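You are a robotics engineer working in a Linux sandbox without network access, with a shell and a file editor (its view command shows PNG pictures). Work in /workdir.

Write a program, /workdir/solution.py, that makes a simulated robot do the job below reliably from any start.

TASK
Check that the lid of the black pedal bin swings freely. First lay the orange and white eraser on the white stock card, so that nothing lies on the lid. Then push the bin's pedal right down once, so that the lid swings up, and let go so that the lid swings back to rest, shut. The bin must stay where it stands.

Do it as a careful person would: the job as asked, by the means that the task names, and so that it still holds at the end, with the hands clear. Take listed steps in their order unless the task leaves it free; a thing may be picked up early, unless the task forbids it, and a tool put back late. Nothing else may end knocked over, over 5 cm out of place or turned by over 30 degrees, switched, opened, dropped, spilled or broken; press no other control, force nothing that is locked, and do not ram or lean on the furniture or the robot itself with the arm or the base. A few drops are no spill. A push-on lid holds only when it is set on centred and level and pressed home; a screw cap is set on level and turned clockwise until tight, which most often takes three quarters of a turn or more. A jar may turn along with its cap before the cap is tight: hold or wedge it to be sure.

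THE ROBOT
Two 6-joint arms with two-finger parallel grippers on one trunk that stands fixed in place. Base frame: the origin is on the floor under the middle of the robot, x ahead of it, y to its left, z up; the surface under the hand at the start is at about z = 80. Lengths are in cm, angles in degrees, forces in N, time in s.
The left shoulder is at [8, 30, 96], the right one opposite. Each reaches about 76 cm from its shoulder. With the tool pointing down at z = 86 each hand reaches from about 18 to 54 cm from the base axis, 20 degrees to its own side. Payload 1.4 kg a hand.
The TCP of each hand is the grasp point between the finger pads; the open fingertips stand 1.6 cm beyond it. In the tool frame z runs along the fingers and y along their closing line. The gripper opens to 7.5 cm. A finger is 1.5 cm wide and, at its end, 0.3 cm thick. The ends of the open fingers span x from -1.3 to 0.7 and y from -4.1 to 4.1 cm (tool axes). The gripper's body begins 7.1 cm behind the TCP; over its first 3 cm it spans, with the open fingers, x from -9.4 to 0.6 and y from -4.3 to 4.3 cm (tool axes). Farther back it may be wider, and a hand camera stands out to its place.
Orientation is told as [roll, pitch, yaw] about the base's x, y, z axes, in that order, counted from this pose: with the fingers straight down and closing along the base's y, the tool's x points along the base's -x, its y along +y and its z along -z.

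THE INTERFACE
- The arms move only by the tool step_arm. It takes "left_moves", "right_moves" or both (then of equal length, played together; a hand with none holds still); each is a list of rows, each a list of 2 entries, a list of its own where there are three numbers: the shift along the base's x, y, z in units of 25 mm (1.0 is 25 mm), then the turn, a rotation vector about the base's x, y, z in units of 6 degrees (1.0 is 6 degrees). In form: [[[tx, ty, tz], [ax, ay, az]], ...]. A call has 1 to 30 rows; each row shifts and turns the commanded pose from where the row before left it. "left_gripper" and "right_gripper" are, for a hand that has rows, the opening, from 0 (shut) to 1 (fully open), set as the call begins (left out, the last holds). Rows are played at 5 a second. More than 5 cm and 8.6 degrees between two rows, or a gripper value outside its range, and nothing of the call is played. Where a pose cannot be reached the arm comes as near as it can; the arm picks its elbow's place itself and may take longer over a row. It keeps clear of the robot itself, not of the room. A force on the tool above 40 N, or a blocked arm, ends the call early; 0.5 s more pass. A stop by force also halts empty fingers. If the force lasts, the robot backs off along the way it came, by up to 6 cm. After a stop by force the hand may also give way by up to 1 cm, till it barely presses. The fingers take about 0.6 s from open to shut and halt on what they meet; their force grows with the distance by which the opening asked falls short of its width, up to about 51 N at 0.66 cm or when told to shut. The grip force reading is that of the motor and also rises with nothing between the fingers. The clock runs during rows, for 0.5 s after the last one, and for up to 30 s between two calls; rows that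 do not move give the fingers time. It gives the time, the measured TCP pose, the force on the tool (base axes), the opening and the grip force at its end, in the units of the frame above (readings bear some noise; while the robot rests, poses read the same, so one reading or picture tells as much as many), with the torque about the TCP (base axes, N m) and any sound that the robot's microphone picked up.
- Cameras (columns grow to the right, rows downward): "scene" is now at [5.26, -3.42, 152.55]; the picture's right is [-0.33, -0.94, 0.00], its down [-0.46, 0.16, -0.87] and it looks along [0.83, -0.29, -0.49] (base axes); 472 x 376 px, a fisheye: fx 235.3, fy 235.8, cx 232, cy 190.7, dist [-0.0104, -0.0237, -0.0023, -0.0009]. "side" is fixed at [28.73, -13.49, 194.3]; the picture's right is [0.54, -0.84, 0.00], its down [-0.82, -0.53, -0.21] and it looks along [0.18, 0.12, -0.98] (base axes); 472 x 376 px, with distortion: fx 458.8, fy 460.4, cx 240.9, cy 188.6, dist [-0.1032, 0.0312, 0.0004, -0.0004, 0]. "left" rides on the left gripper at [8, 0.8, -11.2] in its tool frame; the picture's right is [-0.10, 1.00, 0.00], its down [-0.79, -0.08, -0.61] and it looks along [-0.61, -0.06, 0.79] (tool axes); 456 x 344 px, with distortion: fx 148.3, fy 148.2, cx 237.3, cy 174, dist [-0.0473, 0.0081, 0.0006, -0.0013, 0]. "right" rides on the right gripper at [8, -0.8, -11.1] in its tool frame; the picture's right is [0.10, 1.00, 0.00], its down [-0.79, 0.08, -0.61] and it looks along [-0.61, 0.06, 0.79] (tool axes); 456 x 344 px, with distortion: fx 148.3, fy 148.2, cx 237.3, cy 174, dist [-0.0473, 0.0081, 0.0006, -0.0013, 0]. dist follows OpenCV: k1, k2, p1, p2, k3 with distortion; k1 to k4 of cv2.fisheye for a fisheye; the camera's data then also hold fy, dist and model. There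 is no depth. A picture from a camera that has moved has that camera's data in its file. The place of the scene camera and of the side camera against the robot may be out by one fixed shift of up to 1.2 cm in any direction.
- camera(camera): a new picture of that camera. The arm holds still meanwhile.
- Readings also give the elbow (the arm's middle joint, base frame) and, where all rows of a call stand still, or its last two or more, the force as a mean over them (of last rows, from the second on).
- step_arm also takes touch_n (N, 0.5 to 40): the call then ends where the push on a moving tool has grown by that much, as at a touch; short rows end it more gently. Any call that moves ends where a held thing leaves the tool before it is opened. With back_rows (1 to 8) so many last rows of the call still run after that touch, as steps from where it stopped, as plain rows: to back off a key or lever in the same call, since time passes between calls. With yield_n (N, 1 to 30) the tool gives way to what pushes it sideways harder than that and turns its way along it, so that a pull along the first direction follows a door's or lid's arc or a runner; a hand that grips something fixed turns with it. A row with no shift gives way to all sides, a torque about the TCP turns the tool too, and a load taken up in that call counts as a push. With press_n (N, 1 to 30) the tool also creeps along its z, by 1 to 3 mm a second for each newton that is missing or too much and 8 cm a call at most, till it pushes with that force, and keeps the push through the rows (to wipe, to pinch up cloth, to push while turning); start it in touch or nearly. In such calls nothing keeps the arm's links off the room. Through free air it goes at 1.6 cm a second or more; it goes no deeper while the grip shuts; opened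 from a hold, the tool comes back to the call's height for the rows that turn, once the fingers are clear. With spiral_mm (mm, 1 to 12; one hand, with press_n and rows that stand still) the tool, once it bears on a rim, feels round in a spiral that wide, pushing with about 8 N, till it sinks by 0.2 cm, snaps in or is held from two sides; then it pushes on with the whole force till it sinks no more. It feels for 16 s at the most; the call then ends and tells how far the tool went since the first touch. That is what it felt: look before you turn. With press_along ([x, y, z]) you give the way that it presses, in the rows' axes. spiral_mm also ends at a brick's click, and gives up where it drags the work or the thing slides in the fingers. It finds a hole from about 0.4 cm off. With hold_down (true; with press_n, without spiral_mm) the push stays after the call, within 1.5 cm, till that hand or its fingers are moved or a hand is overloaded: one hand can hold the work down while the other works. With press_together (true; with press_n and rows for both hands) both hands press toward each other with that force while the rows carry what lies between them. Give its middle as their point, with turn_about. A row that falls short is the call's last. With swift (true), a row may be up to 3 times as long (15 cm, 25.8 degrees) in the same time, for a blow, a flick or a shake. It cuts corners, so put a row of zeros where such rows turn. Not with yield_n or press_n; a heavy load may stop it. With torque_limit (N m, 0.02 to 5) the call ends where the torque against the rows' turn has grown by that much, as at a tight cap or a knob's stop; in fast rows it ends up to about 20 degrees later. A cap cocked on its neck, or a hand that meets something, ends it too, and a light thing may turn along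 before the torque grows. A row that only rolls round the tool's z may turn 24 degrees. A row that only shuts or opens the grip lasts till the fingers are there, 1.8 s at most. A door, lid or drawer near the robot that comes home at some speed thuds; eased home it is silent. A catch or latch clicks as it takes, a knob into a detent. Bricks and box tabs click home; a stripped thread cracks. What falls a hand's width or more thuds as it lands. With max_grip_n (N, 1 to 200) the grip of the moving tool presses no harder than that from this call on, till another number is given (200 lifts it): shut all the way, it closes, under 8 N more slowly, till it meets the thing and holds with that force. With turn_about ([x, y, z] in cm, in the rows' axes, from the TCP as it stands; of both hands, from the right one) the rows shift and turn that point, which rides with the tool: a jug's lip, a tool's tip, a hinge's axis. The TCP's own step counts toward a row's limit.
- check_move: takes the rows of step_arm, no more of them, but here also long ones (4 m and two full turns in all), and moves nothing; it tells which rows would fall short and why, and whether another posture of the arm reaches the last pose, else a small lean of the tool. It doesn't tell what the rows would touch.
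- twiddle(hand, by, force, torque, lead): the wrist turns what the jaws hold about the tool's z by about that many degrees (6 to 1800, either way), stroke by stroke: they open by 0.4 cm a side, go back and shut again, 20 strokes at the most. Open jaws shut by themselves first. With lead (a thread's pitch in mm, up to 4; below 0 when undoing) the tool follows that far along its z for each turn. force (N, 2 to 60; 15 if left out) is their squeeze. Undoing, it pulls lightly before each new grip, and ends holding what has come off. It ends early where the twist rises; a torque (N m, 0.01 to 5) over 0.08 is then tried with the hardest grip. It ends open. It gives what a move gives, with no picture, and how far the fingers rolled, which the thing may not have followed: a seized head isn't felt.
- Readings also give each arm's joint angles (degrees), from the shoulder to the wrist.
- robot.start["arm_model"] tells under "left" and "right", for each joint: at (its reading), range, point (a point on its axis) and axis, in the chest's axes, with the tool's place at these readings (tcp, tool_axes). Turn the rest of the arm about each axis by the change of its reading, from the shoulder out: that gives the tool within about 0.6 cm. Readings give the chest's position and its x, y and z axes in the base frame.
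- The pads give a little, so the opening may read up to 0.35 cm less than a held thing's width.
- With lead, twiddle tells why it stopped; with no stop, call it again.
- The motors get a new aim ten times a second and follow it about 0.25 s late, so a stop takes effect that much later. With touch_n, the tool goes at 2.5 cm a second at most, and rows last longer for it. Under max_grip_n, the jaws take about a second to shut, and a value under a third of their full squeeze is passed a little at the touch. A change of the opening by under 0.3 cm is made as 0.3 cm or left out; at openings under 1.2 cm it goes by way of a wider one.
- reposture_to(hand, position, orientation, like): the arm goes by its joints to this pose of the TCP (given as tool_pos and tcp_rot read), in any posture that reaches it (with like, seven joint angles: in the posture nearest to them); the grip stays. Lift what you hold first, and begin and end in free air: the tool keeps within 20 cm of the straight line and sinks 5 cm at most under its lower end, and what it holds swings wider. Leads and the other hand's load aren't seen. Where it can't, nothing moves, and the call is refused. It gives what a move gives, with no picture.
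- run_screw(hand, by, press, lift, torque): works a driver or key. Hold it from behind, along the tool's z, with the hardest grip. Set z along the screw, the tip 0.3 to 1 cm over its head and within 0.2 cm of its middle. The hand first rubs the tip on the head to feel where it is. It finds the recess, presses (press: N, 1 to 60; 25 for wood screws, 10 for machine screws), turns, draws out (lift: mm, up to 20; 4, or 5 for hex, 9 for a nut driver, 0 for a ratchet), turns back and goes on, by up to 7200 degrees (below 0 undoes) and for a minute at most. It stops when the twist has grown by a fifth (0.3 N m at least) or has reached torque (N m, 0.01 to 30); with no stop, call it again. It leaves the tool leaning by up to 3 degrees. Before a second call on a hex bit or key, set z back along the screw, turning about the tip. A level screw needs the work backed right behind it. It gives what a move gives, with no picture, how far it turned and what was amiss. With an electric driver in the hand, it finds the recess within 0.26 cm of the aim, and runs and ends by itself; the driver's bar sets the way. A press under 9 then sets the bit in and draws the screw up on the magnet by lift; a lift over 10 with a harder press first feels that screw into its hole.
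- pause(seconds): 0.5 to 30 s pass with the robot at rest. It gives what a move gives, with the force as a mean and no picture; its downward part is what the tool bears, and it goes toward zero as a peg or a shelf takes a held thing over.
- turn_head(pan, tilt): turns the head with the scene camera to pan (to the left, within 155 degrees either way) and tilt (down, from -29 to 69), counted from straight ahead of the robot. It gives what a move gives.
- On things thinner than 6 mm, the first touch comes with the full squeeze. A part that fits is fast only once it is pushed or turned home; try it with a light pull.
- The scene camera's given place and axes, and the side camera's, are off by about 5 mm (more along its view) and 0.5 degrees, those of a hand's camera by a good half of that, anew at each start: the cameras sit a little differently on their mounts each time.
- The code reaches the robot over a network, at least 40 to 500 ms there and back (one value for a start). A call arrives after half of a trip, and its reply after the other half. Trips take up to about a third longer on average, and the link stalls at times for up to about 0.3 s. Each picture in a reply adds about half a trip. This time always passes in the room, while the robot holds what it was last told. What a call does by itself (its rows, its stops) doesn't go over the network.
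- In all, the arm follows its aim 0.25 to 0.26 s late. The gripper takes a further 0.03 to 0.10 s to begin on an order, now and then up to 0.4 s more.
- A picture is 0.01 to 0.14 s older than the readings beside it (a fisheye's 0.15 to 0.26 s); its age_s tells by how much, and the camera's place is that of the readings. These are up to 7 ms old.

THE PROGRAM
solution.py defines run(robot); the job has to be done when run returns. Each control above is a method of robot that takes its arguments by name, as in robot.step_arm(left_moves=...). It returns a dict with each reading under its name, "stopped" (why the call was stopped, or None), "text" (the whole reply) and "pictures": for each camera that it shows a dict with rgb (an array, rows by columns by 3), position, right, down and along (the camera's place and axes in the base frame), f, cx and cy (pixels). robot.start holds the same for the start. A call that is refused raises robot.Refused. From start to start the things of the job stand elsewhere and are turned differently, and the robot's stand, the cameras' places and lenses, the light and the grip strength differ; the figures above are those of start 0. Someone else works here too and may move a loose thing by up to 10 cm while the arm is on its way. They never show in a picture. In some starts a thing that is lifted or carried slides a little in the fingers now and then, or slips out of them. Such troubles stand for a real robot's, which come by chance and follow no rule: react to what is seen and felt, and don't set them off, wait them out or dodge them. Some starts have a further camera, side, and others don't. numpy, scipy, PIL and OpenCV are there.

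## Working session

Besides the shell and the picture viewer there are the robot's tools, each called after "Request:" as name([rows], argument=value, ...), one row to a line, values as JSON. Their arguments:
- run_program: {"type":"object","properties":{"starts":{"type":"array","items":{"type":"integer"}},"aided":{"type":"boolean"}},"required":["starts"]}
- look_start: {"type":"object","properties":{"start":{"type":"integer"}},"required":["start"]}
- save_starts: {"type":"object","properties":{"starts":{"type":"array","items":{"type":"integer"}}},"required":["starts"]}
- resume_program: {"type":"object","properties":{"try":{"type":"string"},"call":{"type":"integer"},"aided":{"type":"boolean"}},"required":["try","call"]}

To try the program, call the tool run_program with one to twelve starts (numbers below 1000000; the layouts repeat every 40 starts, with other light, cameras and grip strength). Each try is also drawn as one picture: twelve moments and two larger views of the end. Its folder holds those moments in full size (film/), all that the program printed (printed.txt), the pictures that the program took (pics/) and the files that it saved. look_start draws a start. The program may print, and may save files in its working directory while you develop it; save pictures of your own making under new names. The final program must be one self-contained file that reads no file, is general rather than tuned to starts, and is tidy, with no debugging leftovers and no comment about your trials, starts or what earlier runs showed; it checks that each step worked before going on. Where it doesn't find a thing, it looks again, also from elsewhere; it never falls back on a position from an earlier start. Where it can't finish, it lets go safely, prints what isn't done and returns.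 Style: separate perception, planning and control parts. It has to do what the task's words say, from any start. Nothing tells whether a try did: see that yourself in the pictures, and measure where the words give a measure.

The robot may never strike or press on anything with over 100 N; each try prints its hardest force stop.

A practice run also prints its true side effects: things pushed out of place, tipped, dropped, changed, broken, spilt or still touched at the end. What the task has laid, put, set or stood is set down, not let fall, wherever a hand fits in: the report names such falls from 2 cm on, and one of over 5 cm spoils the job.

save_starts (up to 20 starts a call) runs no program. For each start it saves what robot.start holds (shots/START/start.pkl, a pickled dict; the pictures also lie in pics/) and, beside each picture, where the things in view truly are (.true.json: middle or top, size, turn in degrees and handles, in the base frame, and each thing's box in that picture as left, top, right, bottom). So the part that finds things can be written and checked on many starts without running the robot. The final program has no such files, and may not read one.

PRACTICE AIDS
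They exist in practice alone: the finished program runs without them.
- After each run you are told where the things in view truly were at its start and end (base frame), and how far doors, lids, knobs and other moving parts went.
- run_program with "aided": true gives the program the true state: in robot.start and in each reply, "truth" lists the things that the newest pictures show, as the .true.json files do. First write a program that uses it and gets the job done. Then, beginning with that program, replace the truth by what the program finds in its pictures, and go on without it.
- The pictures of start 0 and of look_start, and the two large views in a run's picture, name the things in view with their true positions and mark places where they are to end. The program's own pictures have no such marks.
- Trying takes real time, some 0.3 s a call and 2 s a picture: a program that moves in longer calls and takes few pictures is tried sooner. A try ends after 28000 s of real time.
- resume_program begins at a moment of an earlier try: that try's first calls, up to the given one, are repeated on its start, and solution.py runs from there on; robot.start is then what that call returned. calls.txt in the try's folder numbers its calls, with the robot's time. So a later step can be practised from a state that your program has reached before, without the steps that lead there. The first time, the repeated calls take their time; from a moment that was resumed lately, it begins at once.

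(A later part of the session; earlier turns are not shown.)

```bash
cd /workdir && cat src/c_planning.py src/c_planning2.py
```

```text
# ======================================================================================
# Planning
# ======================================================================================

TOOL_DOWN = np.diag([-1.0, 1.0, -1.0])
FULL_GAP = 7.5
FINGERTIP = np.array([0.5, 0.0, 1.6])
SHUT_TIP = np.array([0.1, 0.0, 1.6])
PADS = np.array([0.0, 0.0, 0.6])
BEST_LEAN, BACK_LEAN = 36, -32
HOVER_HEIGHT, READY_HEIGHT = 7.0, 2.2
LOOKOUT_RANGE, PEEK_HEIGHT = 25.0, 30.0
FINGER_ROOM, AIM_ERROR = 1.4, 0.6
LANDING_SKID = 0.35
SWEEP_COST, SWEEP_END = 2.0, 3.9
REST_REACH, REST_TURN, REST_Z = 27.0, 18.0, 100.0
REACH_RESERVE = 0.8
JOINT_RESERVE = 4.0
TRAVEL_MARGINS = (5.0, 3.0, 1.0)
ARM_SPACING = 3.0
ROBOT_STAND, STAND_SPACING = np.array([(-50.0, -60.0, 0.0), (16.0, 60.0, 80.0)]), 7.2

# The fingers' skew to the eraser's length, and how far their tips reach beyond its middle.
GRASP_STYLES = [*product(range(-45, 46, 9), (0.8, 0.2, -0.4, -1.1, -1.7)), (90, 1.0), (90, 0.4)]


def aim(heading, lean, roll=0.0):
    """Tool axes that lean from straight down toward a heading, then roll about the fingers."""
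    return turn_by(heading * UP) @ turn_by([0, -lean, 0]) @ TOOL_DOWN @ turn_by(roll * UP)


def standing_on(spot, axes):
    """The tool with its fingertips on the table and its pads over the spot."""
    tip = FINGERTIP * [np.sign(-axes[2, 0]), 1, 1]
    return Pose(spot - np.append((axes @ PADS)[:2], (axes @ tip)[2]), axes)


def chain(start, end, count):
    return np.linspace(np.asarray(start, float), np.asarray(end, float), count)


class ArmModel:
    """Closed-form kinematics of one arm, and its shape as a set of balls."""

    def __init__(self, start, side):
        model = start["arm_model"][side]
        joints = [i for i, (low, high) in enumerate(model["range"]) if high > low]
        points = np.array(model["point"])[joints] + start["chest position"]
        axes = np.array(model["axis"])[joints]
        tool = Pose(np.array(model["tcp"]) + start["chest position"], np.array(model["tool_axes"]).T)
        self.side = side
        self.limits = np.array(model["range"])[joints]
        self.base = np.array([*points[0, :2], points[1, 2]])
        self.shoulder_offset = np.linalg.norm(points[1] - self.base)
        self.upper, self.fore = np.linalg.norm(np.diff(points[1:4], axis=0), axis=1)
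        bend = np.arccos(unit(points[2] - points[1]) @ unit(points[3] - points[2]))
        self.straight_elbow = model["at"][joints[2]] - np.degrees(bend)
        wrist = points[4] + axes[4] * ((points[5] - points[4]) @ axes[4])
        self.wrist_in_tool = tool.to_local(wrist)
        self.wrist_link = np.linalg.norm(wrist - points[3])
        self.camera_in_tool = tool.to_local(start["pictures"][side]["position"])
        outward = np.sign(self.base[1]) * REST_TURN
        self.rest = Pose(self.base * [1, 1, 0] + REST_REACH * level(outward) + REST_Z * UP, aim(outward, 20))

    def posture(self, pose, reserve=1.0):
        """The arm's joints at a tool pose, or None where it doesn't reach it with a reserve."""
        wrist = pose.to_base(self.wrist_in_tool)
        out = unit((wrist - self.base) * [1, 1, 0])
        across = np.cross(UP, out)
        fingers = pose.R[:, 2]
        link = unit(fingers - across * (fingers @ across))
        swing_axis = np.cross(link, across)
        shoulder = self.base + self.shoulder_offset * out
        knuckle = wrist - self.wrist_link * link
        span = np.linalg.norm(knuckle - shoulder)
        spare = self.upper + self.fore - span
        if spare < reserve * REACH_RESERVE or span < 12.0:
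            return None
        inner = np.arccos(min(1.0, (self.upper ** 2 + span ** 2 - self.fore ** 2) / (2 * self.upper * span)))
        first = np.arctan2((knuckle - shoulder) @ out, (knuckle - shoulder)[2]) - inner
        elbow = shoulder + self.upper * (np.sin(first) * out + np.cos(first) * UP)
        second = np.arctan2((knuckle - elbow) @ out, (knuckle - elbow)[2])
        bend = wrap(np.degrees(second - first)) + self.straight_elbow
        pitch = wrap(np.degrees(np.arctan2(link @ out, link[2]) - first) - bend)
        swing = 90 + np.degrees(np.arcsin(fingers @ across))
        roll = np.degrees(np.arctan2(swing_axis @ pose.R[:, 1], -swing_axis @ pose.R[:, 0]))
        angles = np.array([heading_of(out), np.degrees(first), bend, pitch, swing, roll])
        room = np.minimum(angles - self.limits[:, 0], self.limits[:, 1] - angles).min()
        if room < reserve * JOINT_RESERVE:
            return None
        tube = np.radians(self.straight_elbow) + second
        tube_start = knuckle - 0.97 * self.fore * (np.sin(tube) * out + np.cos(tube) * UP)
        return Posture(pose, angles, spare, room, shoulder, elbow, tube_start, knuckle, wrist, swing_axis)

    def within_reach(self, pose):
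        """The pose, drawn in toward the shoulder as far as the arm needs."""
        inward = unit(self.base - pose.to_base(self.wrist_in_tool))
        nearer = (pose.shifted(pull * inward) for pull in np.arange(0, 3, 0.2))
        return next((other for other in nearer if self.posture(other, reserve=0.25)), pose)

    def camera_balls(self, pose):
        x, y, z = self.camera_in_tool
        centres = np.vstack([[x + 0.7, y, z - 1.0], chain([0, y, z - 1.1], [x - 1, y, z - 1.1], 5)])
        return pose.to_base(centres), np.array([1.65] + [0.8] * 5)

    @staticmethod
    def gripper_balls(pose, gap):
        """The gripper without the ends of its fingers."""
        half = gap / 2
        fingers = [(x, s * (half + y), z, r) for s in (-1, 1) for x, y, z, r in (
            (-0.4, 0.8, -3.5, 1.0), (-0.7, 1.3, -6.0, 1.3), (-3.0, 0.8, -3.5, 1.0),
            (-4.4, 1.3, -6.0, 1.3), (-8.3, 1.3, -6.5, 1.2))]
        plate = [(x, y, -8.0, 1.3) for x in (-0.6, -4.4, -8.2) for y in (-3.2, 0, 3.2)]
        motors = [(-4.4, 0, z, 3.3) for z in (-11, -14, -17)] + [(-8.0, 0, -10.5, 2.0)]
        balls = np.array(fingers + plate + motors)
        return pose.to_base(balls[:, :3]), balls[:, 3]

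    @staticmethod
    def finger_balls(pose, gap):
        """The ends of the fingers."""
        balls = np.array([(x, s * (gap / 2 + y), z, r) for s in (-1, 1) for x, y, z, r in (
            (0.0, 0.3, 1.1, 0.6), (-0.2, 0.5, 0.0, 0.8), (-0.3, 0.7, -1.6, 1.0))])
        return pose.to_base(balls[:, :3]), balls[:, 3]

    @staticmethod
    def link_balls(posture):
        motor = [posture.wrist + along * posture.swing_axis for along in (4.5, 7.5)]
        centres = np.vstack([motor, [posture.knuckle], chain(posture.tube_start, posture.knuckle, 8),
                             chain(posture.shoulder, posture.elbow, 5)])
        return centres, np.array([3.8] * 2 + [4.3] + [3.7] * 8 + [4.5] * 5)

    def balls(self, posture, gap):
        return joined([self.camera_balls(posture.pose), self.gripper_balls(posture.pose, gap),
                       self.link_balls(posture)])


@dataclass(frozen=True)
class Posture:
    pose: Pose
    angles: np.ndarray
    spare_reach: float
    spare_angle: float
    shoulder: np.ndarray
    elbow: np.ndarray
    tube_start: np.ndarray
    knuckle: np.ndarray
    wrist: np.ndarray
    swing_axis: np.ndarray


def distance_to_box(points, box):
    beyond = np.maximum(box[0] - points, points - box[1])
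    return np.linalg.norm(np.maximum(beyond, 0), axis=1) + np.minimum(beyond.max(axis=1), 0)


def distance_to_bin(bin_, points, with_pedal=True):
    local = bin_.to_local(points)
    section = np.column_stack([np.hypot(local[:, 0], local[:, 1]), local[:, 2]])
    outline = np.vstack([LID_PROFILE, [(BIN_RADIUS, -5.0)]])
    edges = np.diff(outline, axis=0)
    offsets = section[:, None] - outline[:-1]
    part = np.clip((offsets * edges).sum(2) / (edges ** 2).sum(1), 0, 1)
    distance = np.linalg.norm(offsets - part[..., None] * edges, axis=2).min(1)
    inside = (section[:, 0] < BIN_RADIUS) & (section[:, 1] < np.interp(section[:, 0], *LID_PROFILE.T))
    distance = np.minimum(np.where(inside, -distance, distance), distance_to_box(local, LID_TAB))
    return np.minimum(distance, distance_to_box(local, PEDAL)) if with_pedal else distance


def clearance(bin_, balls, with_pedal=True):
    centres, radii = balls
    return float((np.minimum(distance_to_bin(bin_, centres, with_pedal), centres[:, 2] - TABLE_Z) - radii).min())


@dataclass(frozen=True)
class Grasp:
    """How a hand takes the eraser: across its width or, where it must, from end to end.

    With a sweep the fingers don't shut: one of them pushes the eraser's near end that far, into line with them.
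    """
    pose: Pose
    heading: float
    hold: Hold
    sweep: np.ndarray
    cost: float


@dataclass(frozen=True)
class Placing:
    """How a hand sets the eraser down: it comes down along poses, the last with the eraser flat."""
    poses: list
    eraser: Pose
    heading: float
    lean: float
    cost: float


def shortfall(value, wanted):
    return max(0.0, wanted - value)


def leans_over_the_table(swing):
    """Low down the wrist stays near the arm's own line, so that it keeps off what stands around."""
    return [lean for lean in range(0, 49, 6) if np.sin(np.radians(lean)) * np.radians(abs(swing)) < 0.3]


def straddle(skew, shift, wanted):
    """How far aside of the eraser's middle to centre the fingers, as near to wanted as may be; and their room."""
    outline = np.vstack([chain([-1, s, 0], [1, s, 0], 13) for s in (-1, 1)]) * ERASER_SIZE / 2
    outline = outline @ turn_by(skew * UP)
    aside = outline[outline[:, 0] < max(shift, -1.0) + 1.5, 1]
    middle, room = (aside.max() + aside.min()) / 2, (FULL_GAP - np.ptp(aside)) / 2
    play = max(0.0, room - FINGER_ROOM)
    return float(np.clip(wanted, middle - play, middle + play)), room


def bite(skew, shift):
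    """How far the fingertips reach past the corner of the eraser that they meet."""
    return shift + abs(ERASER_SIZE * [1, -1, 0] / 2 @ level(abs(skew)))


def tactic(skew, shift, place):
    """How to go at an eraser that lies so far ahead of and aside from the lid's middle.

    Gives how far aside of it the fingers come down, how far aside they then sweep, and the cost. They push it
    up the dome rather than down. Where they might miss its corner, they only sweep it into line.
    """
    askew, depth = abs(wrap(skew, 90)), bite(skew, shift)
    advance = bite(0, 0) - bite(askew, 0)
    if depth > 1.2 + 0.036 * askew:
        aside, room = straddle(skew, shift, np.clip(-place[1], -1.0, 1.0))
        sweep, drift, danger = 0.0, aside, 1.5
        cost = 0.45 * shortfall(depth, 3.4) + shortfall(depth, 2.0) + 0.015 * askew
    elif askew > 12 and depth > 0.6:
        way = -np.sign(skew)
        aside, room = straddle(skew, shift, way * FULL_GAP)
        sweep, drift, danger = way * SWEEP_END - aside, way * 0.026 * askew, 4.0
        cost = SWEEP_COST + 0.8 * shortfall(depth, 1.8)
    else:
        return 0.0, 0.0, np.inf
    radius = np.hypot(place[0] + advance, abs(place[1] + drift) + AIM_ERROR)
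    return aside, sweep, cost + 0.8 * shortfall(room, 2.0) + danger * shortfall(CROWN_RADIUS - 0.4, radius)


def distance_to_line(points, start, end):
    way = end - start
    part = np.clip((points - start) @ way / (way @ way), 0, 1)
    return np.linalg.norm(points - start - part[:, None] * way, axis=1)


class Planner:
    """Poses and routes for one arm, clear of the bin, the table, the other arm and the robot's stand."""

    def __init__(self, arm, bin_, other_balls, gap=FULL_GAP):
        self.arm, self.bin, self.other_balls, self.gap = arm, bin_, other_balls, gap

    def room(self, pose):
        """The least distance from the arm to anything at this pose; -inf if it is out of reach."""
        posture = self.arm.posture(pose, reserve=0.3)
        if posture is None:
            return -np.inf
        centres, radii = balls = self.arm.balls(posture, self.gap)
        others, other_radii = self.other_balls
        apart = np.linalg.norm(centres[:, None] - others, axis=2) - radii[:, None] - other_radii
        camera, camera_radii = self.arm.camera_balls(pose)
        from_stand = distance_to_box(camera, ROBOT_STAND) - camera_radii
        return min(clearance(self.bin, balls), apart.min() - ARM_SPACING, from_stand.min() - STAND_SPACING)

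    def strain(self, pose):
        """How tight a pose with the fingertips on a surface is; inf if it won't do."""
        posture = self.arm.posture(pose)
        if posture is None:
            return np.inf
        room = min(clearance(self.bin, self.arm.camera_balls(pose)),
                   clearance(self.bin, self.arm.link_balls(posture)))
        if room < 0.2 or self.room(pose) < -0.3:
            return np.inf
        return (shortfall(room, 2.4) + shortfall(room, 1.2) + 0.35 * shortfall(posture.spare_reach, 3.5)
                + 0.05 * shortfall(posture.spare_angle, 15))

    def above(self, pose, heading, height):
        """A pose so much higher, and as far back as the arm needs; None if there is none."""
        if height < HOVER_HEIGHT:
            ways, needed = [level(heading)], min(0.3, self.room(pose))
        else:
            ways, needed = [level(heading), level(heading_of(pose.p - self.arm.base))], 4.0
        for back, way in product((0.0, 0.3, 0.6, 1.0, 1.4, 1.8), ways):
            higher = pose.shifted(height * (UP - back * way))
            posture = self.arm.posture(higher)
            if posture and posture.spare_reach > REACH_RESERVE + 0.1 * height and self.room(higher) > needed:
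                return higher
        return None

    def is_approachable(self, pose, heading):
        return all(self.above(pose, heading, height) for height in (READY_HEIGHT, HOVER_HEIGHT))

    def lookout(self, grasp, head):
        """A pose behind the grasp, with the whole lid in the hand's view and the eraser in the head's."""
        hover, options = self.above(grasp.pose, grasp.heading, HOVER_HEIGHT), []
        for angle, back in product(range(-60, 61, 30), range(0, 21, 4)):
            pose = hover.shifted(-back * level(grasp.heading + angle))
            posture = self.arm.posture(pose)
            if posture and self.room(pose) > 4.0:
                sight = (self.bin.p - pose.to_base(self.arm.camera_in_tool))[:2]
                centres, radii = joined([self.arm.balls(posture, self.gap), self.arm.finger_balls(pose, self.gap)])
                hides = (distance_to_line(centres, head, grasp.pose.p) - radii).min() < 4.5
                options.append((0.05 * back + 0.5 * shortfall(np.linalg.norm(sight), LOOKOUT_RANGE) + 1.5 * hides
                                + 0.05 * shortfall(20, abs(wrap(heading_of(sight) - grasp.heading))), pose))
        return min(options, key=lambda option: option[0])[1]

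    def peek(self):
        """A pose high beside the bin, from which the hand's camera sees past it; or None."""
        for aside, back, lean in product((24, 30), (6, 12, 18), (40, 50)):
            point = self.bin.p + [-back, np.sign(self.arm.base[1]) * aside, PEEK_HEIGHT]
            pose = Pose(point, aim(heading_of(point - self.arm.base), lean))
            if self.arm.posture(pose) and self.room(pose) > TRAVEL_MARGINS[0]:
                return pose
        return None

    def grasps(self, eraser, skew, shift, heading):
        """The grasps of one style, at each lean that will do."""
        slope, swing = tilt_to(eraser.R[:, 2]), abs(wrap(heading - heading_of(eraser.p - self.arm.base)))
        ahead, across = slope @ level(heading), slope @ level(heading + 90)
        off_middle = is_on_lid(eraser) * (eraser.p - self.bin.to_base(self.bin.to_local(eraser.p) * UP))
        aside, sweep, cost = tactic(skew, shift, (off_middle @ level(heading), off_middle @ level(heading + 90)))
        if swing > (65 if is_on_lid(eraser) else 100) or np.isinf(cost):
            return
        tip = eraser.to_base([0, 0, -ERASER_SIZE[2] / 2]) + shift * ahead + aside * across
        yaw = 90 * round((eraser.yaw - heading) / 90) if skew == 90 else 180 * round((eraser.yaw - heading) / 180)
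        for lean in range(44, 90, 3) if is_on_lid(eraser) else leans_over_the_table(swing):
            axes = slope @ aim(heading, lean)
            pose = Pose(tip - axes @ FINGERTIP, axes)
            strain = self.strain(pose)
            if sweep:
                strain = max(strain, self.strain(pose.shifted(sweep * across)))
            if np.isfinite(strain):
                hold = Hold(self.arm.side, lean, (eraser.p - pose.to_base(PADS)) @ ahead, yaw)
                awkward = 0.004 * swing + 0.015 * abs(lean - BEST_LEAN) + 0.03 * shortfall(75, lean)
                yield Grasp(pose, heading, hold, sweep * across, cost + strain + awkward)

    def grasp(self, eraser, extra_cost):
        """The best grasp of the eraser, or None."""
        options = [grasp for (skew, shift), flip in product(GRASP_STYLES, (0, 180))
                   for grasp in self.grasps(eraser, skew, shift, wrap(eraser.yaw + skew + flip))]
        return self.best_grasp(options, extra_cost)

    def rolling_grasp(self, eraser, extra_cost):
        """A grasp from end to end, leaning back, or None. To lean forward then rolls the eraser to its next face."""
        options = []
        for yaw in (-90, 90):
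            heading = wrap(eraser.yaw - yaw)
            pose = standing_on(eraser.p - ERASER_SIZE[2] / 2 * UP, aim(heading, BACK_LEAN))
            cost = self.strain(pose) + 0.01 * abs(wrap(heading - heading_of(eraser.p - self.arm.base)))
            if np.isfinite(cost):
                options.append(Grasp(pose, heading, Hold(self.arm.side, BACK_LEAN + 90, 0.0, yaw), np.zeros(3), cost))
        return self.best_grasp(options, extra_cost)

    def best_grasp(self, options, extra_cost):
        options = sorted((replace(g, cost=g.cost + extra_cost(g)) for g in options), key=lambda option: option.cost)
        return next((g for g in options if self.is_approachable(g.pose, g.heading)), None)

    def placing(self, hold, spots, extra_cost):
        """The best way to set the held eraser down on one of the spots, or None."""
        options = []
        ways = [(swing, lean) for swing in range(-60, 61, 10) for lean in leans_over_the_table(swing)]
        for spot, (swing, lean) in product(spots, ways):
            heading = heading_of(spot - self.arm.base) + swing
            flat = standing_on(spot - (hold.ahead + LANDING_SKID) * level(heading), aim(heading, lean))
            cost = self.strain(flat) + 0.03 * abs(lean - hold.lean) + 0.003 * abs(swing)
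            if np.isfinite(cost):
                placing = Placing(self.lowering(hold, flat, heading, hold.lean - lean),
                                  eraser_on_table(spot, heading + hold.yaw), heading, lean, cost)
                options.append(replace(placing, cost=cost + extra_cost(placing)))
        options.sort(key=lambda option: option.cost)
        return next((p for p in options if np.isfinite(p.cost) and self.is_approachable(p.poses[0], p.heading)), None)

    @staticmethod
    def lowering(hold, flat, heading, tilt):
        """A tilted eraser lands on its low end; the hand then goes round that end till it lies flat."""
        low_side = np.sign(tilt)
        lever = max(0.0, ERASER_SIZE[int(hold.endwise)] / 2 + low_side * hold.ahead)
        return [flat.shifted(lever * (low_side * (1 - np.cos(angle)) * level(heading) + np.sin(angle) * UP))
                for angle in np.radians(np.linspace(min(abs(tilt), 80), 0, 4))]

    def press(self):
        """The pose of shut fingers on the pedal that loads the wrist least, and its cost; or None."""
        spot = pedal_spot(self.bin)
        facing, options = self.bin.yaw + 180, []
        for swing, lean, roll in product(range(-30, 31, 10), range(10, 31, 5), (-105, -90, -75, 75, 90, 105)):
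            axes = aim(facing + swing, lean, roll)
            pose = Pose(spot - axes @ SHUT_TIP, axes)
            postures = [self.arm.posture(pose.shifted(z * UP)) for z in (-PEDAL_TRAVEL, 0, READY_HEIGHT)]
            if not all(postures):
                continue
            room = min(clearance(self.bin, self.arm.balls(posture, 0), with_pedal=False) for posture in postures)
            lever = np.linalg.norm((spot - postures[0].knuckle)[:2])
            if room > 1.0:
                options.append((lever + 4 * shortfall(room, 2.5), pose))
        return min(options, key=lambda option: option[0], default=None)

    def line_is_clear(self, start, end, margin):
        """Whether the straight move keeps the margin, but near its ends where they have less."""
        def room(pose):
            tips = self.arm.finger_balls(pose, self.gap)
            return min(self.room(pose), clearance(self.bin, tips))

        length = max(np.linalg.norm(end.p - start.p), 0.4 * np.linalg.norm(turn_between(start.R, end.R)))
        first, last = (max(room(pose), -2.0) - 0.4 for pose in (start, end))
        return all(room(start.toward(end, part)) > min(margin, first + 0.04 * margin * part * length,
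                                                       last + 0.04 * margin * (1 - part) * length)
                   for part in np.linspace(0, 1, int(length / 2) + 3)[1:-1])

    def stations(self, margin):
        """Poses in free air that a route may pass through."""
        inward = -np.sign(self.arm.base[1])
        for turn, reach, (z, leans) in product((0, 15, 30, 42, 52, 62), (30, 40, 50), (
                (97, (25, 45)), (112, (45, 65)), (128, (65, 80)))):
            point = self.arm.base * [1, 1, 0] + reach * level(inward * turn) + z * UP
            poses = (Pose(point, aim(inward * turn, lean)) for lean in leans)
            yield from islice((pose for pose in poses if self.room(pose) > margin + 0.5), 1)

    def route(self, start, goal, table_front):
        """A chain of straight moves to the goal with as wide a margin as can be had; or None."""
        return next(filter(None, (self.shortest_route(start, goal, table_front, margin)
                                  for margin in TRAVEL_MARGINS)), None)

    def shortest_route(self, start, goal, table_front, margin):
        """Stations in front of the table count as a long way round."""
        def effort(a, b):
            return np.linalg.norm(a.p - b.p) + 0.15 * np.linalg.norm(turn_between(a.R, b.R))

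        nodes = [start, *self.stations(margin), goal]
        ahead = [effort(node, goal) for node in nodes]
        queue, settled = [(0.0, 0.0, [0])], set()
        while queue:
            _, cost, path = heapq.heappop(queue)
            here = path[-1]
            if here in settled or (here and not self.line_is_clear(nodes[path[-2]], nodes[here], margin)):
                continue
            if here == len(nodes) - 1:
                return [nodes[i] for i in path[1:]]
            settled.add(here)
            for i in set(range(len(nodes))) - settled:
                total = cost + effort(nodes[here], nodes[i]) + 3 + 5 * shortfall(nodes[i].p[0], table_front)
                heapq.heappush(queue, (total + ahead[i], total, path + [i]))
        return None
```

```bash
cd /workdir && cat src/a_geometry.py src/d_control.py src/b_3eyes.py
```

```text
"""Lay the eraser on the stock card, then work the pedal bin's lid once by its pedal.

Parts: models of the things, perception, planning, control, and the job itself.
Lengths are in cm, angles in degrees and forces in N, all in the robot's base frame.
"""
import heapq
from copy import copy
from dataclasses import dataclass, replace
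from itertools import islice, product

import cv2
import numpy as np
from scipy import ndimage
from scipy.spatial import ConvexHull
from scipy.spatial.transform import Rotation

# ======================================================================================
# Models of the things
# ======================================================================================

UP = np.array([0.0, 0.0, 1.0])
TABLE_Z = 80.0
CARD_SIZE = np.array([12.7, 7.6])
ERASER_SIZE = np.array([6.2, 2.2, 1.2])
SLEEVE_LENGTH = 3.95

# The end of a finger in the tool's frame, with y counted from its pad.
FINGER = np.array([(-0.45, 0.03, 1.6), (0.5, 0.03, 1.6), (0.5, 0.31, 1.6),
                   (-2.6, 0.03, -1.0), (0.5, 0.03, -1.0), (0.5, 0.83, -1.0)])

# The bin's own frame: origin under its middle, x out through the pedal.
# Beyond its crown the smooth lid is too steep for the eraser to stay on it.
BIN_RADIUS = 11.0
LID_PROFILE = np.array([(0.0, 38.95), (5.0, 38.6), (8.5, 37.55), (9.6, 36.9), (10.4, 36.1), (11.0, 35.1)])
CROWN_RADIUS = 4.5
RIM_BOTTOM = 32.9
BODY_PROFILE = [(10.4, 1.0), (10.8, 33.0)]
FOOT_PROFILE = [(10.9, 0.0), (10.9, 1.3)]
HINGE = np.array([-11.0, 0.0, 34.9])
LID_TAB = np.array([(10.5, -3.3, 34.75), (13.15, 3.3, 35.35)])
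PEDAL = np.array([(11.3, -4.3, 3.4), (15.9, 4.3, 4.4)])
PEDAL_TRAVEL = 2.3
PRESS_RADIUS = 14.4


def unit(v):
    return v / np.linalg.norm(v, axis=-1, keepdims=True)


def wrap(angle, period=360.0):
    return (angle + period / 2) % period - period / 2


def turn_by(rotvec):
    return Rotation.from_rotvec(rotvec, degrees=True).as_matrix()


def turn_between(start, end):
    return Rotation.from_matrix(end @ start.T).as_rotvec(degrees=True)


def level(heading):
    return np.array([np.cos(np.radians(heading)), np.sin(np.radians(heading)), 0.0])


def heading_of(v):
    return float(np.degrees(np.arctan2(v[1], v[0])))


def joined(groups):
    """Joins groups of arrays, such as the centres and radii of balls, part by part."""
    return tuple(np.concatenate(parts) for parts in zip(*groups))


def box_corners(low, high):
    return np.array(list(product(*zip(low, high))), float)


@dataclass(frozen=True)
class Pose:
    """A frame: its origin p and its axes as the columns of R."""
    p: np.ndarray
    R: np.ndarray

    def to_base(self, points):
        return np.asarray(points, float) @ self.R.T + self.p

    def to_local(self, points):
        return (np.asarray(points, float) - self.p) @ self.R

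    def shifted(self, shift):
        return Pose(self.p + shift, self.R)

    def carried(self, old, new):
        """This frame, riding along with another that goes from old to new."""
        return Pose(new.to_base(old.to_local(self.p)), new.R @ old.R.T @ self.R)

    def toward(self, other, part):
        return Pose(self.p + part * (other.p - self.p),
                    turn_by(part * turn_between(self.R, other.R)) @ self.R)

    @property
    def yaw(self):
        return heading_of(self.R[:, 0])


def upright(point, yaw):
    return Pose(np.array(point, float), turn_by(yaw * UP))


def tilt_to(normal):
    return Rotation.align_vectors([normal], [UP])[0].as_matrix()


def lid_height(bin_, point):
    radius = np.hypot(*(point - bin_.p)[:2])
    return bin_.p[2] + float(np.interp(radius, *LID_PROFILE.T))


def pedal_spot(bin_):
    return bin_.to_base([PRESS_RADIUS, 0, PEDAL[1, 2]])


def eraser_on_table(point, yaw):
    return upright([point[0], point[1], TABLE_Z + ERASER_SIZE[2] / 2], yaw)


def eraser_on_lid(bin_, point, yaw):
    slope = [lid_height(bin_, point - step) - lid_height(bin_, point + step) for step in np.eye(3)[:2]]
    normal = unit(np.array([*slope, 2.0]))
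    centre = np.array([point[0], point[1], lid_height(bin_, point) + ERASER_SIZE[2] / 2])
    return Pose(centre, tilt_to(normal) @ turn_by(yaw * UP))


def is_on_lid(eraser):
    return eraser.p[2] > TABLE_Z + LID_PROFILE[-1, 1] / 2


def is_over_card(point, card):
    return bool((np.abs(card.to_local(point)) < [*CARD_SIZE / 2, 3.0]).all())


def margin_on_card(eraser, card):
    """How far inside the card's edges the eraser's outermost corner lies."""
    corners = card.to_local(eraser.to_base(box_corners(-ERASER_SIZE / 2, ERASER_SIZE / 2)))
    return float((CARD_SIZE / 2 - np.abs(corners[:, :2])).min())


@dataclass(frozen=True)
class Scene:
    """Where the things are. The eraser's x axis points to its orange end."""
    bin: Pose
    card: Pose
    eraser: Pose

    def with_bin(self, bin_):
        """The same scene with the bin, and an eraser on its lid, put elsewhere."""
        return Scene(bin_, self.card, self.eraser.carried(self.bin, bin_) if is_on_lid(self.eraser) else self.eraser)


@dataclass(frozen=True)
class Hold:
    """How the eraser sits in a hand.

    It is level when the fingers have that lean, with its middle so far ahead of the pads, and its yaw is so much
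    more than their heading.
    """
    side: str
    lean: float
    ahead: float
    yaw: float

    @property
    def endwise(self):
        return abs(wrap(self.yaw, 180)) > 45


class Setback(Exception):
    """A step didn't work out."""


# ======================================================================================
# Control
# ======================================================================================

SHIFT_UNIT, TURN_UNIT, MAX_ROWS = 2.5, 6.0, 30
STILL = [[0.0, 0.0, 0.0], [0.0, 0.0, 0.0]]
FIRM_GRIP, GENTLE_GRIP, LOOSE_GRIP = 25, 9, 2
MAX_PRESS = 30.0
MOST_TRAIL = 2.3


class Hand:
    """Moves one hand. Keeps the pose that it was last aimed at, which the soft joints trail."""

    def __init__(self, robot, side):
        self.robot, self.side = robot, side
        self.arm = ArmModel(robot.start, side)
        self.read(robot.start)
        self.aimed = self.pose

    def read(self, reply):
        tilt = Rotation.from_euler("xyz", reply[f"{self.side}_tcp_rot"], degrees=True).as_matrix()
        self.pose = Pose(np.array(reply[f"{self.side}_tool_pos"], float), tilt @ TOOL_DOWN)
        self.gap = reply[f"{self.side}_finger_gap"]
        self.force = np.array(reply.get(f"{self.side}_mean force", reply[f"{self.side}_force"]), float)

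    def play(self, rows, opening=None, **options):
        if opening is not None:
            options[f"{self.side}_gripper"] = opening
        for first in range(0, len(rows), MAX_ROWS):
            reply = self.robot.step_arm(**{f"{self.side}_moves": rows[first:first + MAX_ROWS]}, **options)
            self.read(reply)
            if reply["stopped"] or "out of reach" in reply["text"]:
                self.aimed = self.pose
                raise Setback(f"the {self.side} arm stopped: {reply['stopped'] or 'out of reach'}")

    def move(self, poses, pace=3.0, rest=1, **options):
        """Aims at the poses in turn, at the pace in cm a row, and rests so many rows at each."""
        rows = []
        for pose in map(self.arm.within_reach, poses):
            shift, turn = pose.p - self.aimed.p, turn_between(self.aimed.R, pose.R)
            count = int(max(np.linalg.norm(shift), np.linalg.norm(turn) / 2.2) / pace) + 1
            rows += [[(shift / count / SHIFT_UNIT).tolist(), (turn / count / TURN_UNIT).tolist()]] * count
            rows += [STILL] * rest
            self.aimed = pose
        self.play(rows, **options)

    def nudge(self, shift, **options):
        self.move([self.aimed.shifted(shift)], pace=1.0, **options)

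    def corrected(self, goal):
        """The aim that takes the hand from where it is to the goal, trailing as it does now."""
        return Pose(self.aimed.p + goal.p - self.pose.p, goal.R @ self.pose.R.T @ self.aimed.R)

    def steer(self, goal, tolerance=0.25):
        """Brings the hand itself, not only its aim, to the goal."""
        for _ in range(3):
            if np.linalg.norm(self.aimed.p - self.pose.p) > MOST_TRAIL:
                raise Setback(f"something is in the {self.side} hand's way")
            if np.linalg.norm(goal.p - self.pose.p) < tolerance:
                break
            self.move([self.corrected(goal)], pace=1.0)

    @property
    def lag(self):
        """How far the hand is above its aim."""
        return self.pose.p[2] - self.aimed.p[2]

    def land(self, height, free_lag, touch=0.8, keep=0.5, depth=2.5):
        """Goes down till the hand rests lightly on something at about that height; returns how far above it.

        A touch shows as more lag than the hand had in free air; higher up, it must be a firm one.
        The hand then eases off till it keeps only so much of that lag.
        """
        while self.pose.p[2] > height - depth:
            pressed = self.lag - free_lag
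            if pressed > touch * (2.2 if self.pose.p[2] > height + 0.5 else 1):
                self.nudge((pressed - keep) * UP)
                break
            self.nudge(-0.4 * UP)
        return self.pose.p[2] - height

    def sweep(self, way):
        """From resting on a surface, goes just over it along the way, and a little back."""
        over = self.aimed.shifted(0.9 * UP)
        self.move([over, over.shifted(way + 0.4 * unit(way)), over.shifted(way - 2 * unit(way))], pace=0.4, rest=2)

    def press(self, travel, step=0.5):
        """Pushes a sprung thing down from the touch on until it has gone that far and goes no farther."""
        heights = [self.pose.p[2]]
        while self.force[2] < MAX_PRESS and self.lag < 8.0:
            self.nudge(-step * UP, rest=2)
            heights.append(self.pose.p[2])
            gone = heights[0] - heights[-1]
            if gone > travel + 1.5 or (gone > travel - 0.6 and heights[-3] - heights[-1] < 0.2):
                break
        return heights[0] - heights[-1]

    def grip(self, opening, force=FIRM_GRIP):
        self.robot.step_arm(**{f"{self.side}_moves": [STILL], f"{self.side}_gripper": opening}, max_grip_n=force)
        self.read(self.robot.pause(seconds=1.0))

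    def balls(self):
        posture = self.arm.posture(self.pose, reserve=-5.0)
        body = self.arm.balls(posture, self.gap) if posture else self.arm.gripper_balls(self.pose, self.gap)
        return joined([body, self.arm.finger_balls(self.pose, self.gap)])


def has_moved(before, after):
    """Whether the eraser lies elsewhere against the bin in one scene than in the other."""
    if before is None or before.eraser is None or after.eraser is None:
        return True
    eraser = before.with_bin(after.bin).eraser
    return np.linalg.norm(eraser.p - after.eraser.p) > 1.2 or abs(wrap(eraser.yaw - after.eraser.yaw)) > 15


class Eyes:
    """Takes pictures and finds the things in them.

    The head finds them on the table. A hand's camera then finds them as that arm reckons places,
    which takes out the centimetres by which the arm's readings are off.
    """
    HEAD_AIMS = ((-5, 45), (15, 52), (-25, 52), (0, 30))
    HEAD_SLACK, HAND_SLACK = (0.05, 0.05), (1.0, 2.5)

    def __init__(self, robot, hands):
        self.robot, self.hands = robot, hands
        self.mount_errors = {side: mount_error(View(robot.start["pictures"][side], hand.balls()), hand.pose, hand.gap)
                             for side, hand in hands.items()}
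        self.fixed_cameras = ["side"] if "side" in robot.start["pictures"] else []
        self.head_aim = None
        self.head_place = np.array(robot.start["pictures"]["scene"]["position"], float)
        self.head_error = 0.0
        self.overview = None
        self.surveyed = None
        self.seen_twice = False

    def view(self, camera):
        balls = joined([hand.balls() for hand in self.hands.values()])
        view = View(self.robot.camera(camera=camera)["pictures"][camera], balls)
        return view.shifted(view.pose.R @ self.mount_errors.get(camera, np.zeros(3)))

    def head_view(self, head_aim=None):
        head_aim = head_aim or self.head_aim
        if head_aim != self.head_aim:
            self.robot.turn_head(pan=head_aim[0], tilt=head_aim[1])
            self.robot.pause(seconds=0.5)
            self.head_aim = head_aim
        return self.view("scene").shifted(self.head_error * UP)

    def overviews(self):
        """Views of the whole table, each with the bin, and with the camera's height set right by the bin."""
        for camera in (self.HEAD_AIMS[0], *self.fixed_cameras, *self.HEAD_AIMS[1:]):
            fixed = camera in self.fixed_cameras
            view = self.view(camera) if fixed else self.head_view(camera)
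            bin_ = find_bin(view)
            if bin_:
                error = TABLE_Z - bin_.p[2]
                self.head_error += 0.0 if fixed else error
                yield view.shifted(error * UP), bin_.shifted(error * UP)

    def survey(self, expected=None):
        """The scene from above, from more angles where something is missing. What doesn't show is None in it."""
        card = eraser = found_bin = None
        for view, bin_ in self.overviews():
            card = find_card_anywhere(view, bin_, self.HEAD_SLACK) or card
            seen = find_eraser(view, Scene(bin_, card, expected), self.HEAD_SLACK)
            if seen or eraser is None:
                self.overview, found_bin, eraser = view, bin_, seen
            if card and eraser:
                break
        if found_bin is None:
            raise Setback("the bin isn't to be seen")
        before, self.surveyed = self.surveyed, Scene(found_bin, card, eraser)
        self.seen_twice = not has_moved(before, self.surveyed)
        return self.surveyed

    def look_around(self, hand, scene):
        """Seeks what is missing from the scene on the table, with a hand's camera."""
        view = self.view(hand.side)
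        scene = replace(scene, card=scene.card or find_card_anywhere(view, scene.bin, self.HAND_SLACK))
        return replace(scene, eraser=scene.eraser or find_eraser(view, scene, self.HAND_SLACK))

    def look_at_lid(self, hand, scene):
        """From where the hand's camera has the whole lid in view."""
        bin_ = refine_bin(self.view(hand.side), scene.bin, scene.eraser.p)
        if bin_ is None:
            raise Setback("the hand's camera doesn't make out the lid")
        return scene.with_bin(bin_)

    def orange_from_above(self):
        views = [self.head_view(), *map(self.view, self.fixed_cameras)]
        return [orange_on_lid(view, self.surveyed.bin) for view in views]

    def check_unmoved(self, orange_before):
        """The arm may hide the eraser's place on the lid, but no orange may show anywhere else on it."""
        for (before, _), (now, pixel_area) in zip(orange_before, self.orange_from_above()):
            apart = np.linalg.norm(now[:, None] - before, axis=2).min(axis=1, initial=np.inf)
            if len(before) and (apart > 0.8).sum() * pixel_area > 0.5:
                raise Setback("the eraser isn't where it was")

    def look_at_eraser(self, hand, scene):
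        """From close by. On the lid it shows only from the side, so there the lid tells most of its place."""
        view = self.view(hand.side)
        if is_on_lid(scene.eraser):
            scene = scene.with_bin(refine_bin(view, scene.bin, scene.eraser.p, seen_before=True) or scene.bin)
        elif seen := find_eraser_by_card(view, scene, self.HAND_SLACK) or find_eraser(view, scene, self.HAND_SLACK):
            return replace(scene, eraser=seen)
        purity, area = sleeve_showing(view, scene.eraser, scene.bin, blur=3)
        if area > 80 and purity < 0.35 and not self.seen_twice:
            raise Setback("the eraser isn't where it was")
        if area > 80 and purity > 0.35:
            sight = upright(scene.eraser.p, heading_of(scene.eraser.p - view.pose.p))
            fit = Fit(view, ERASER, scene.eraser, (0.2, 0.5, 0.2, 0.5, 0.5, 2), sight, scene.bin)
            return replace(scene, eraser=fit.near())
        return scene

    def look_at_card(self, hand, scene, hold):
        """The scene with the card as the hand's camera shows it, and how the eraser sits in that hand."""
        view = self.view(hand.side)
        card = (find_card(view, scene.bin, scene.card, 13, self.HAND_SLACK)
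                or find_card(self.head_view(), scene.bin, scene.card, 13, self.HEAD_SLACK))
        if not hold.endwise:
            pads = Pose(hand.pose.to_base(PADS), hand.pose.R @ aim(0, hold.lean).T)
            hold = find_held_eraser(view.with_arms(), pads, hold)
        return replace(scene, card=card or scene.card), hold

    def look_at_pedal(self, hand, bin_, seen_before):
        return refine_bin(self.view(hand.side), bin_, pedal_spot(bin_), seen_before)

    def lid_angle(self):
        return lid_angle(self.head_view(self.HEAD_AIMS[0]), self.surveyed.bin)

    def clutter_at(self, point):
        return clutter(self.overview, point)
```

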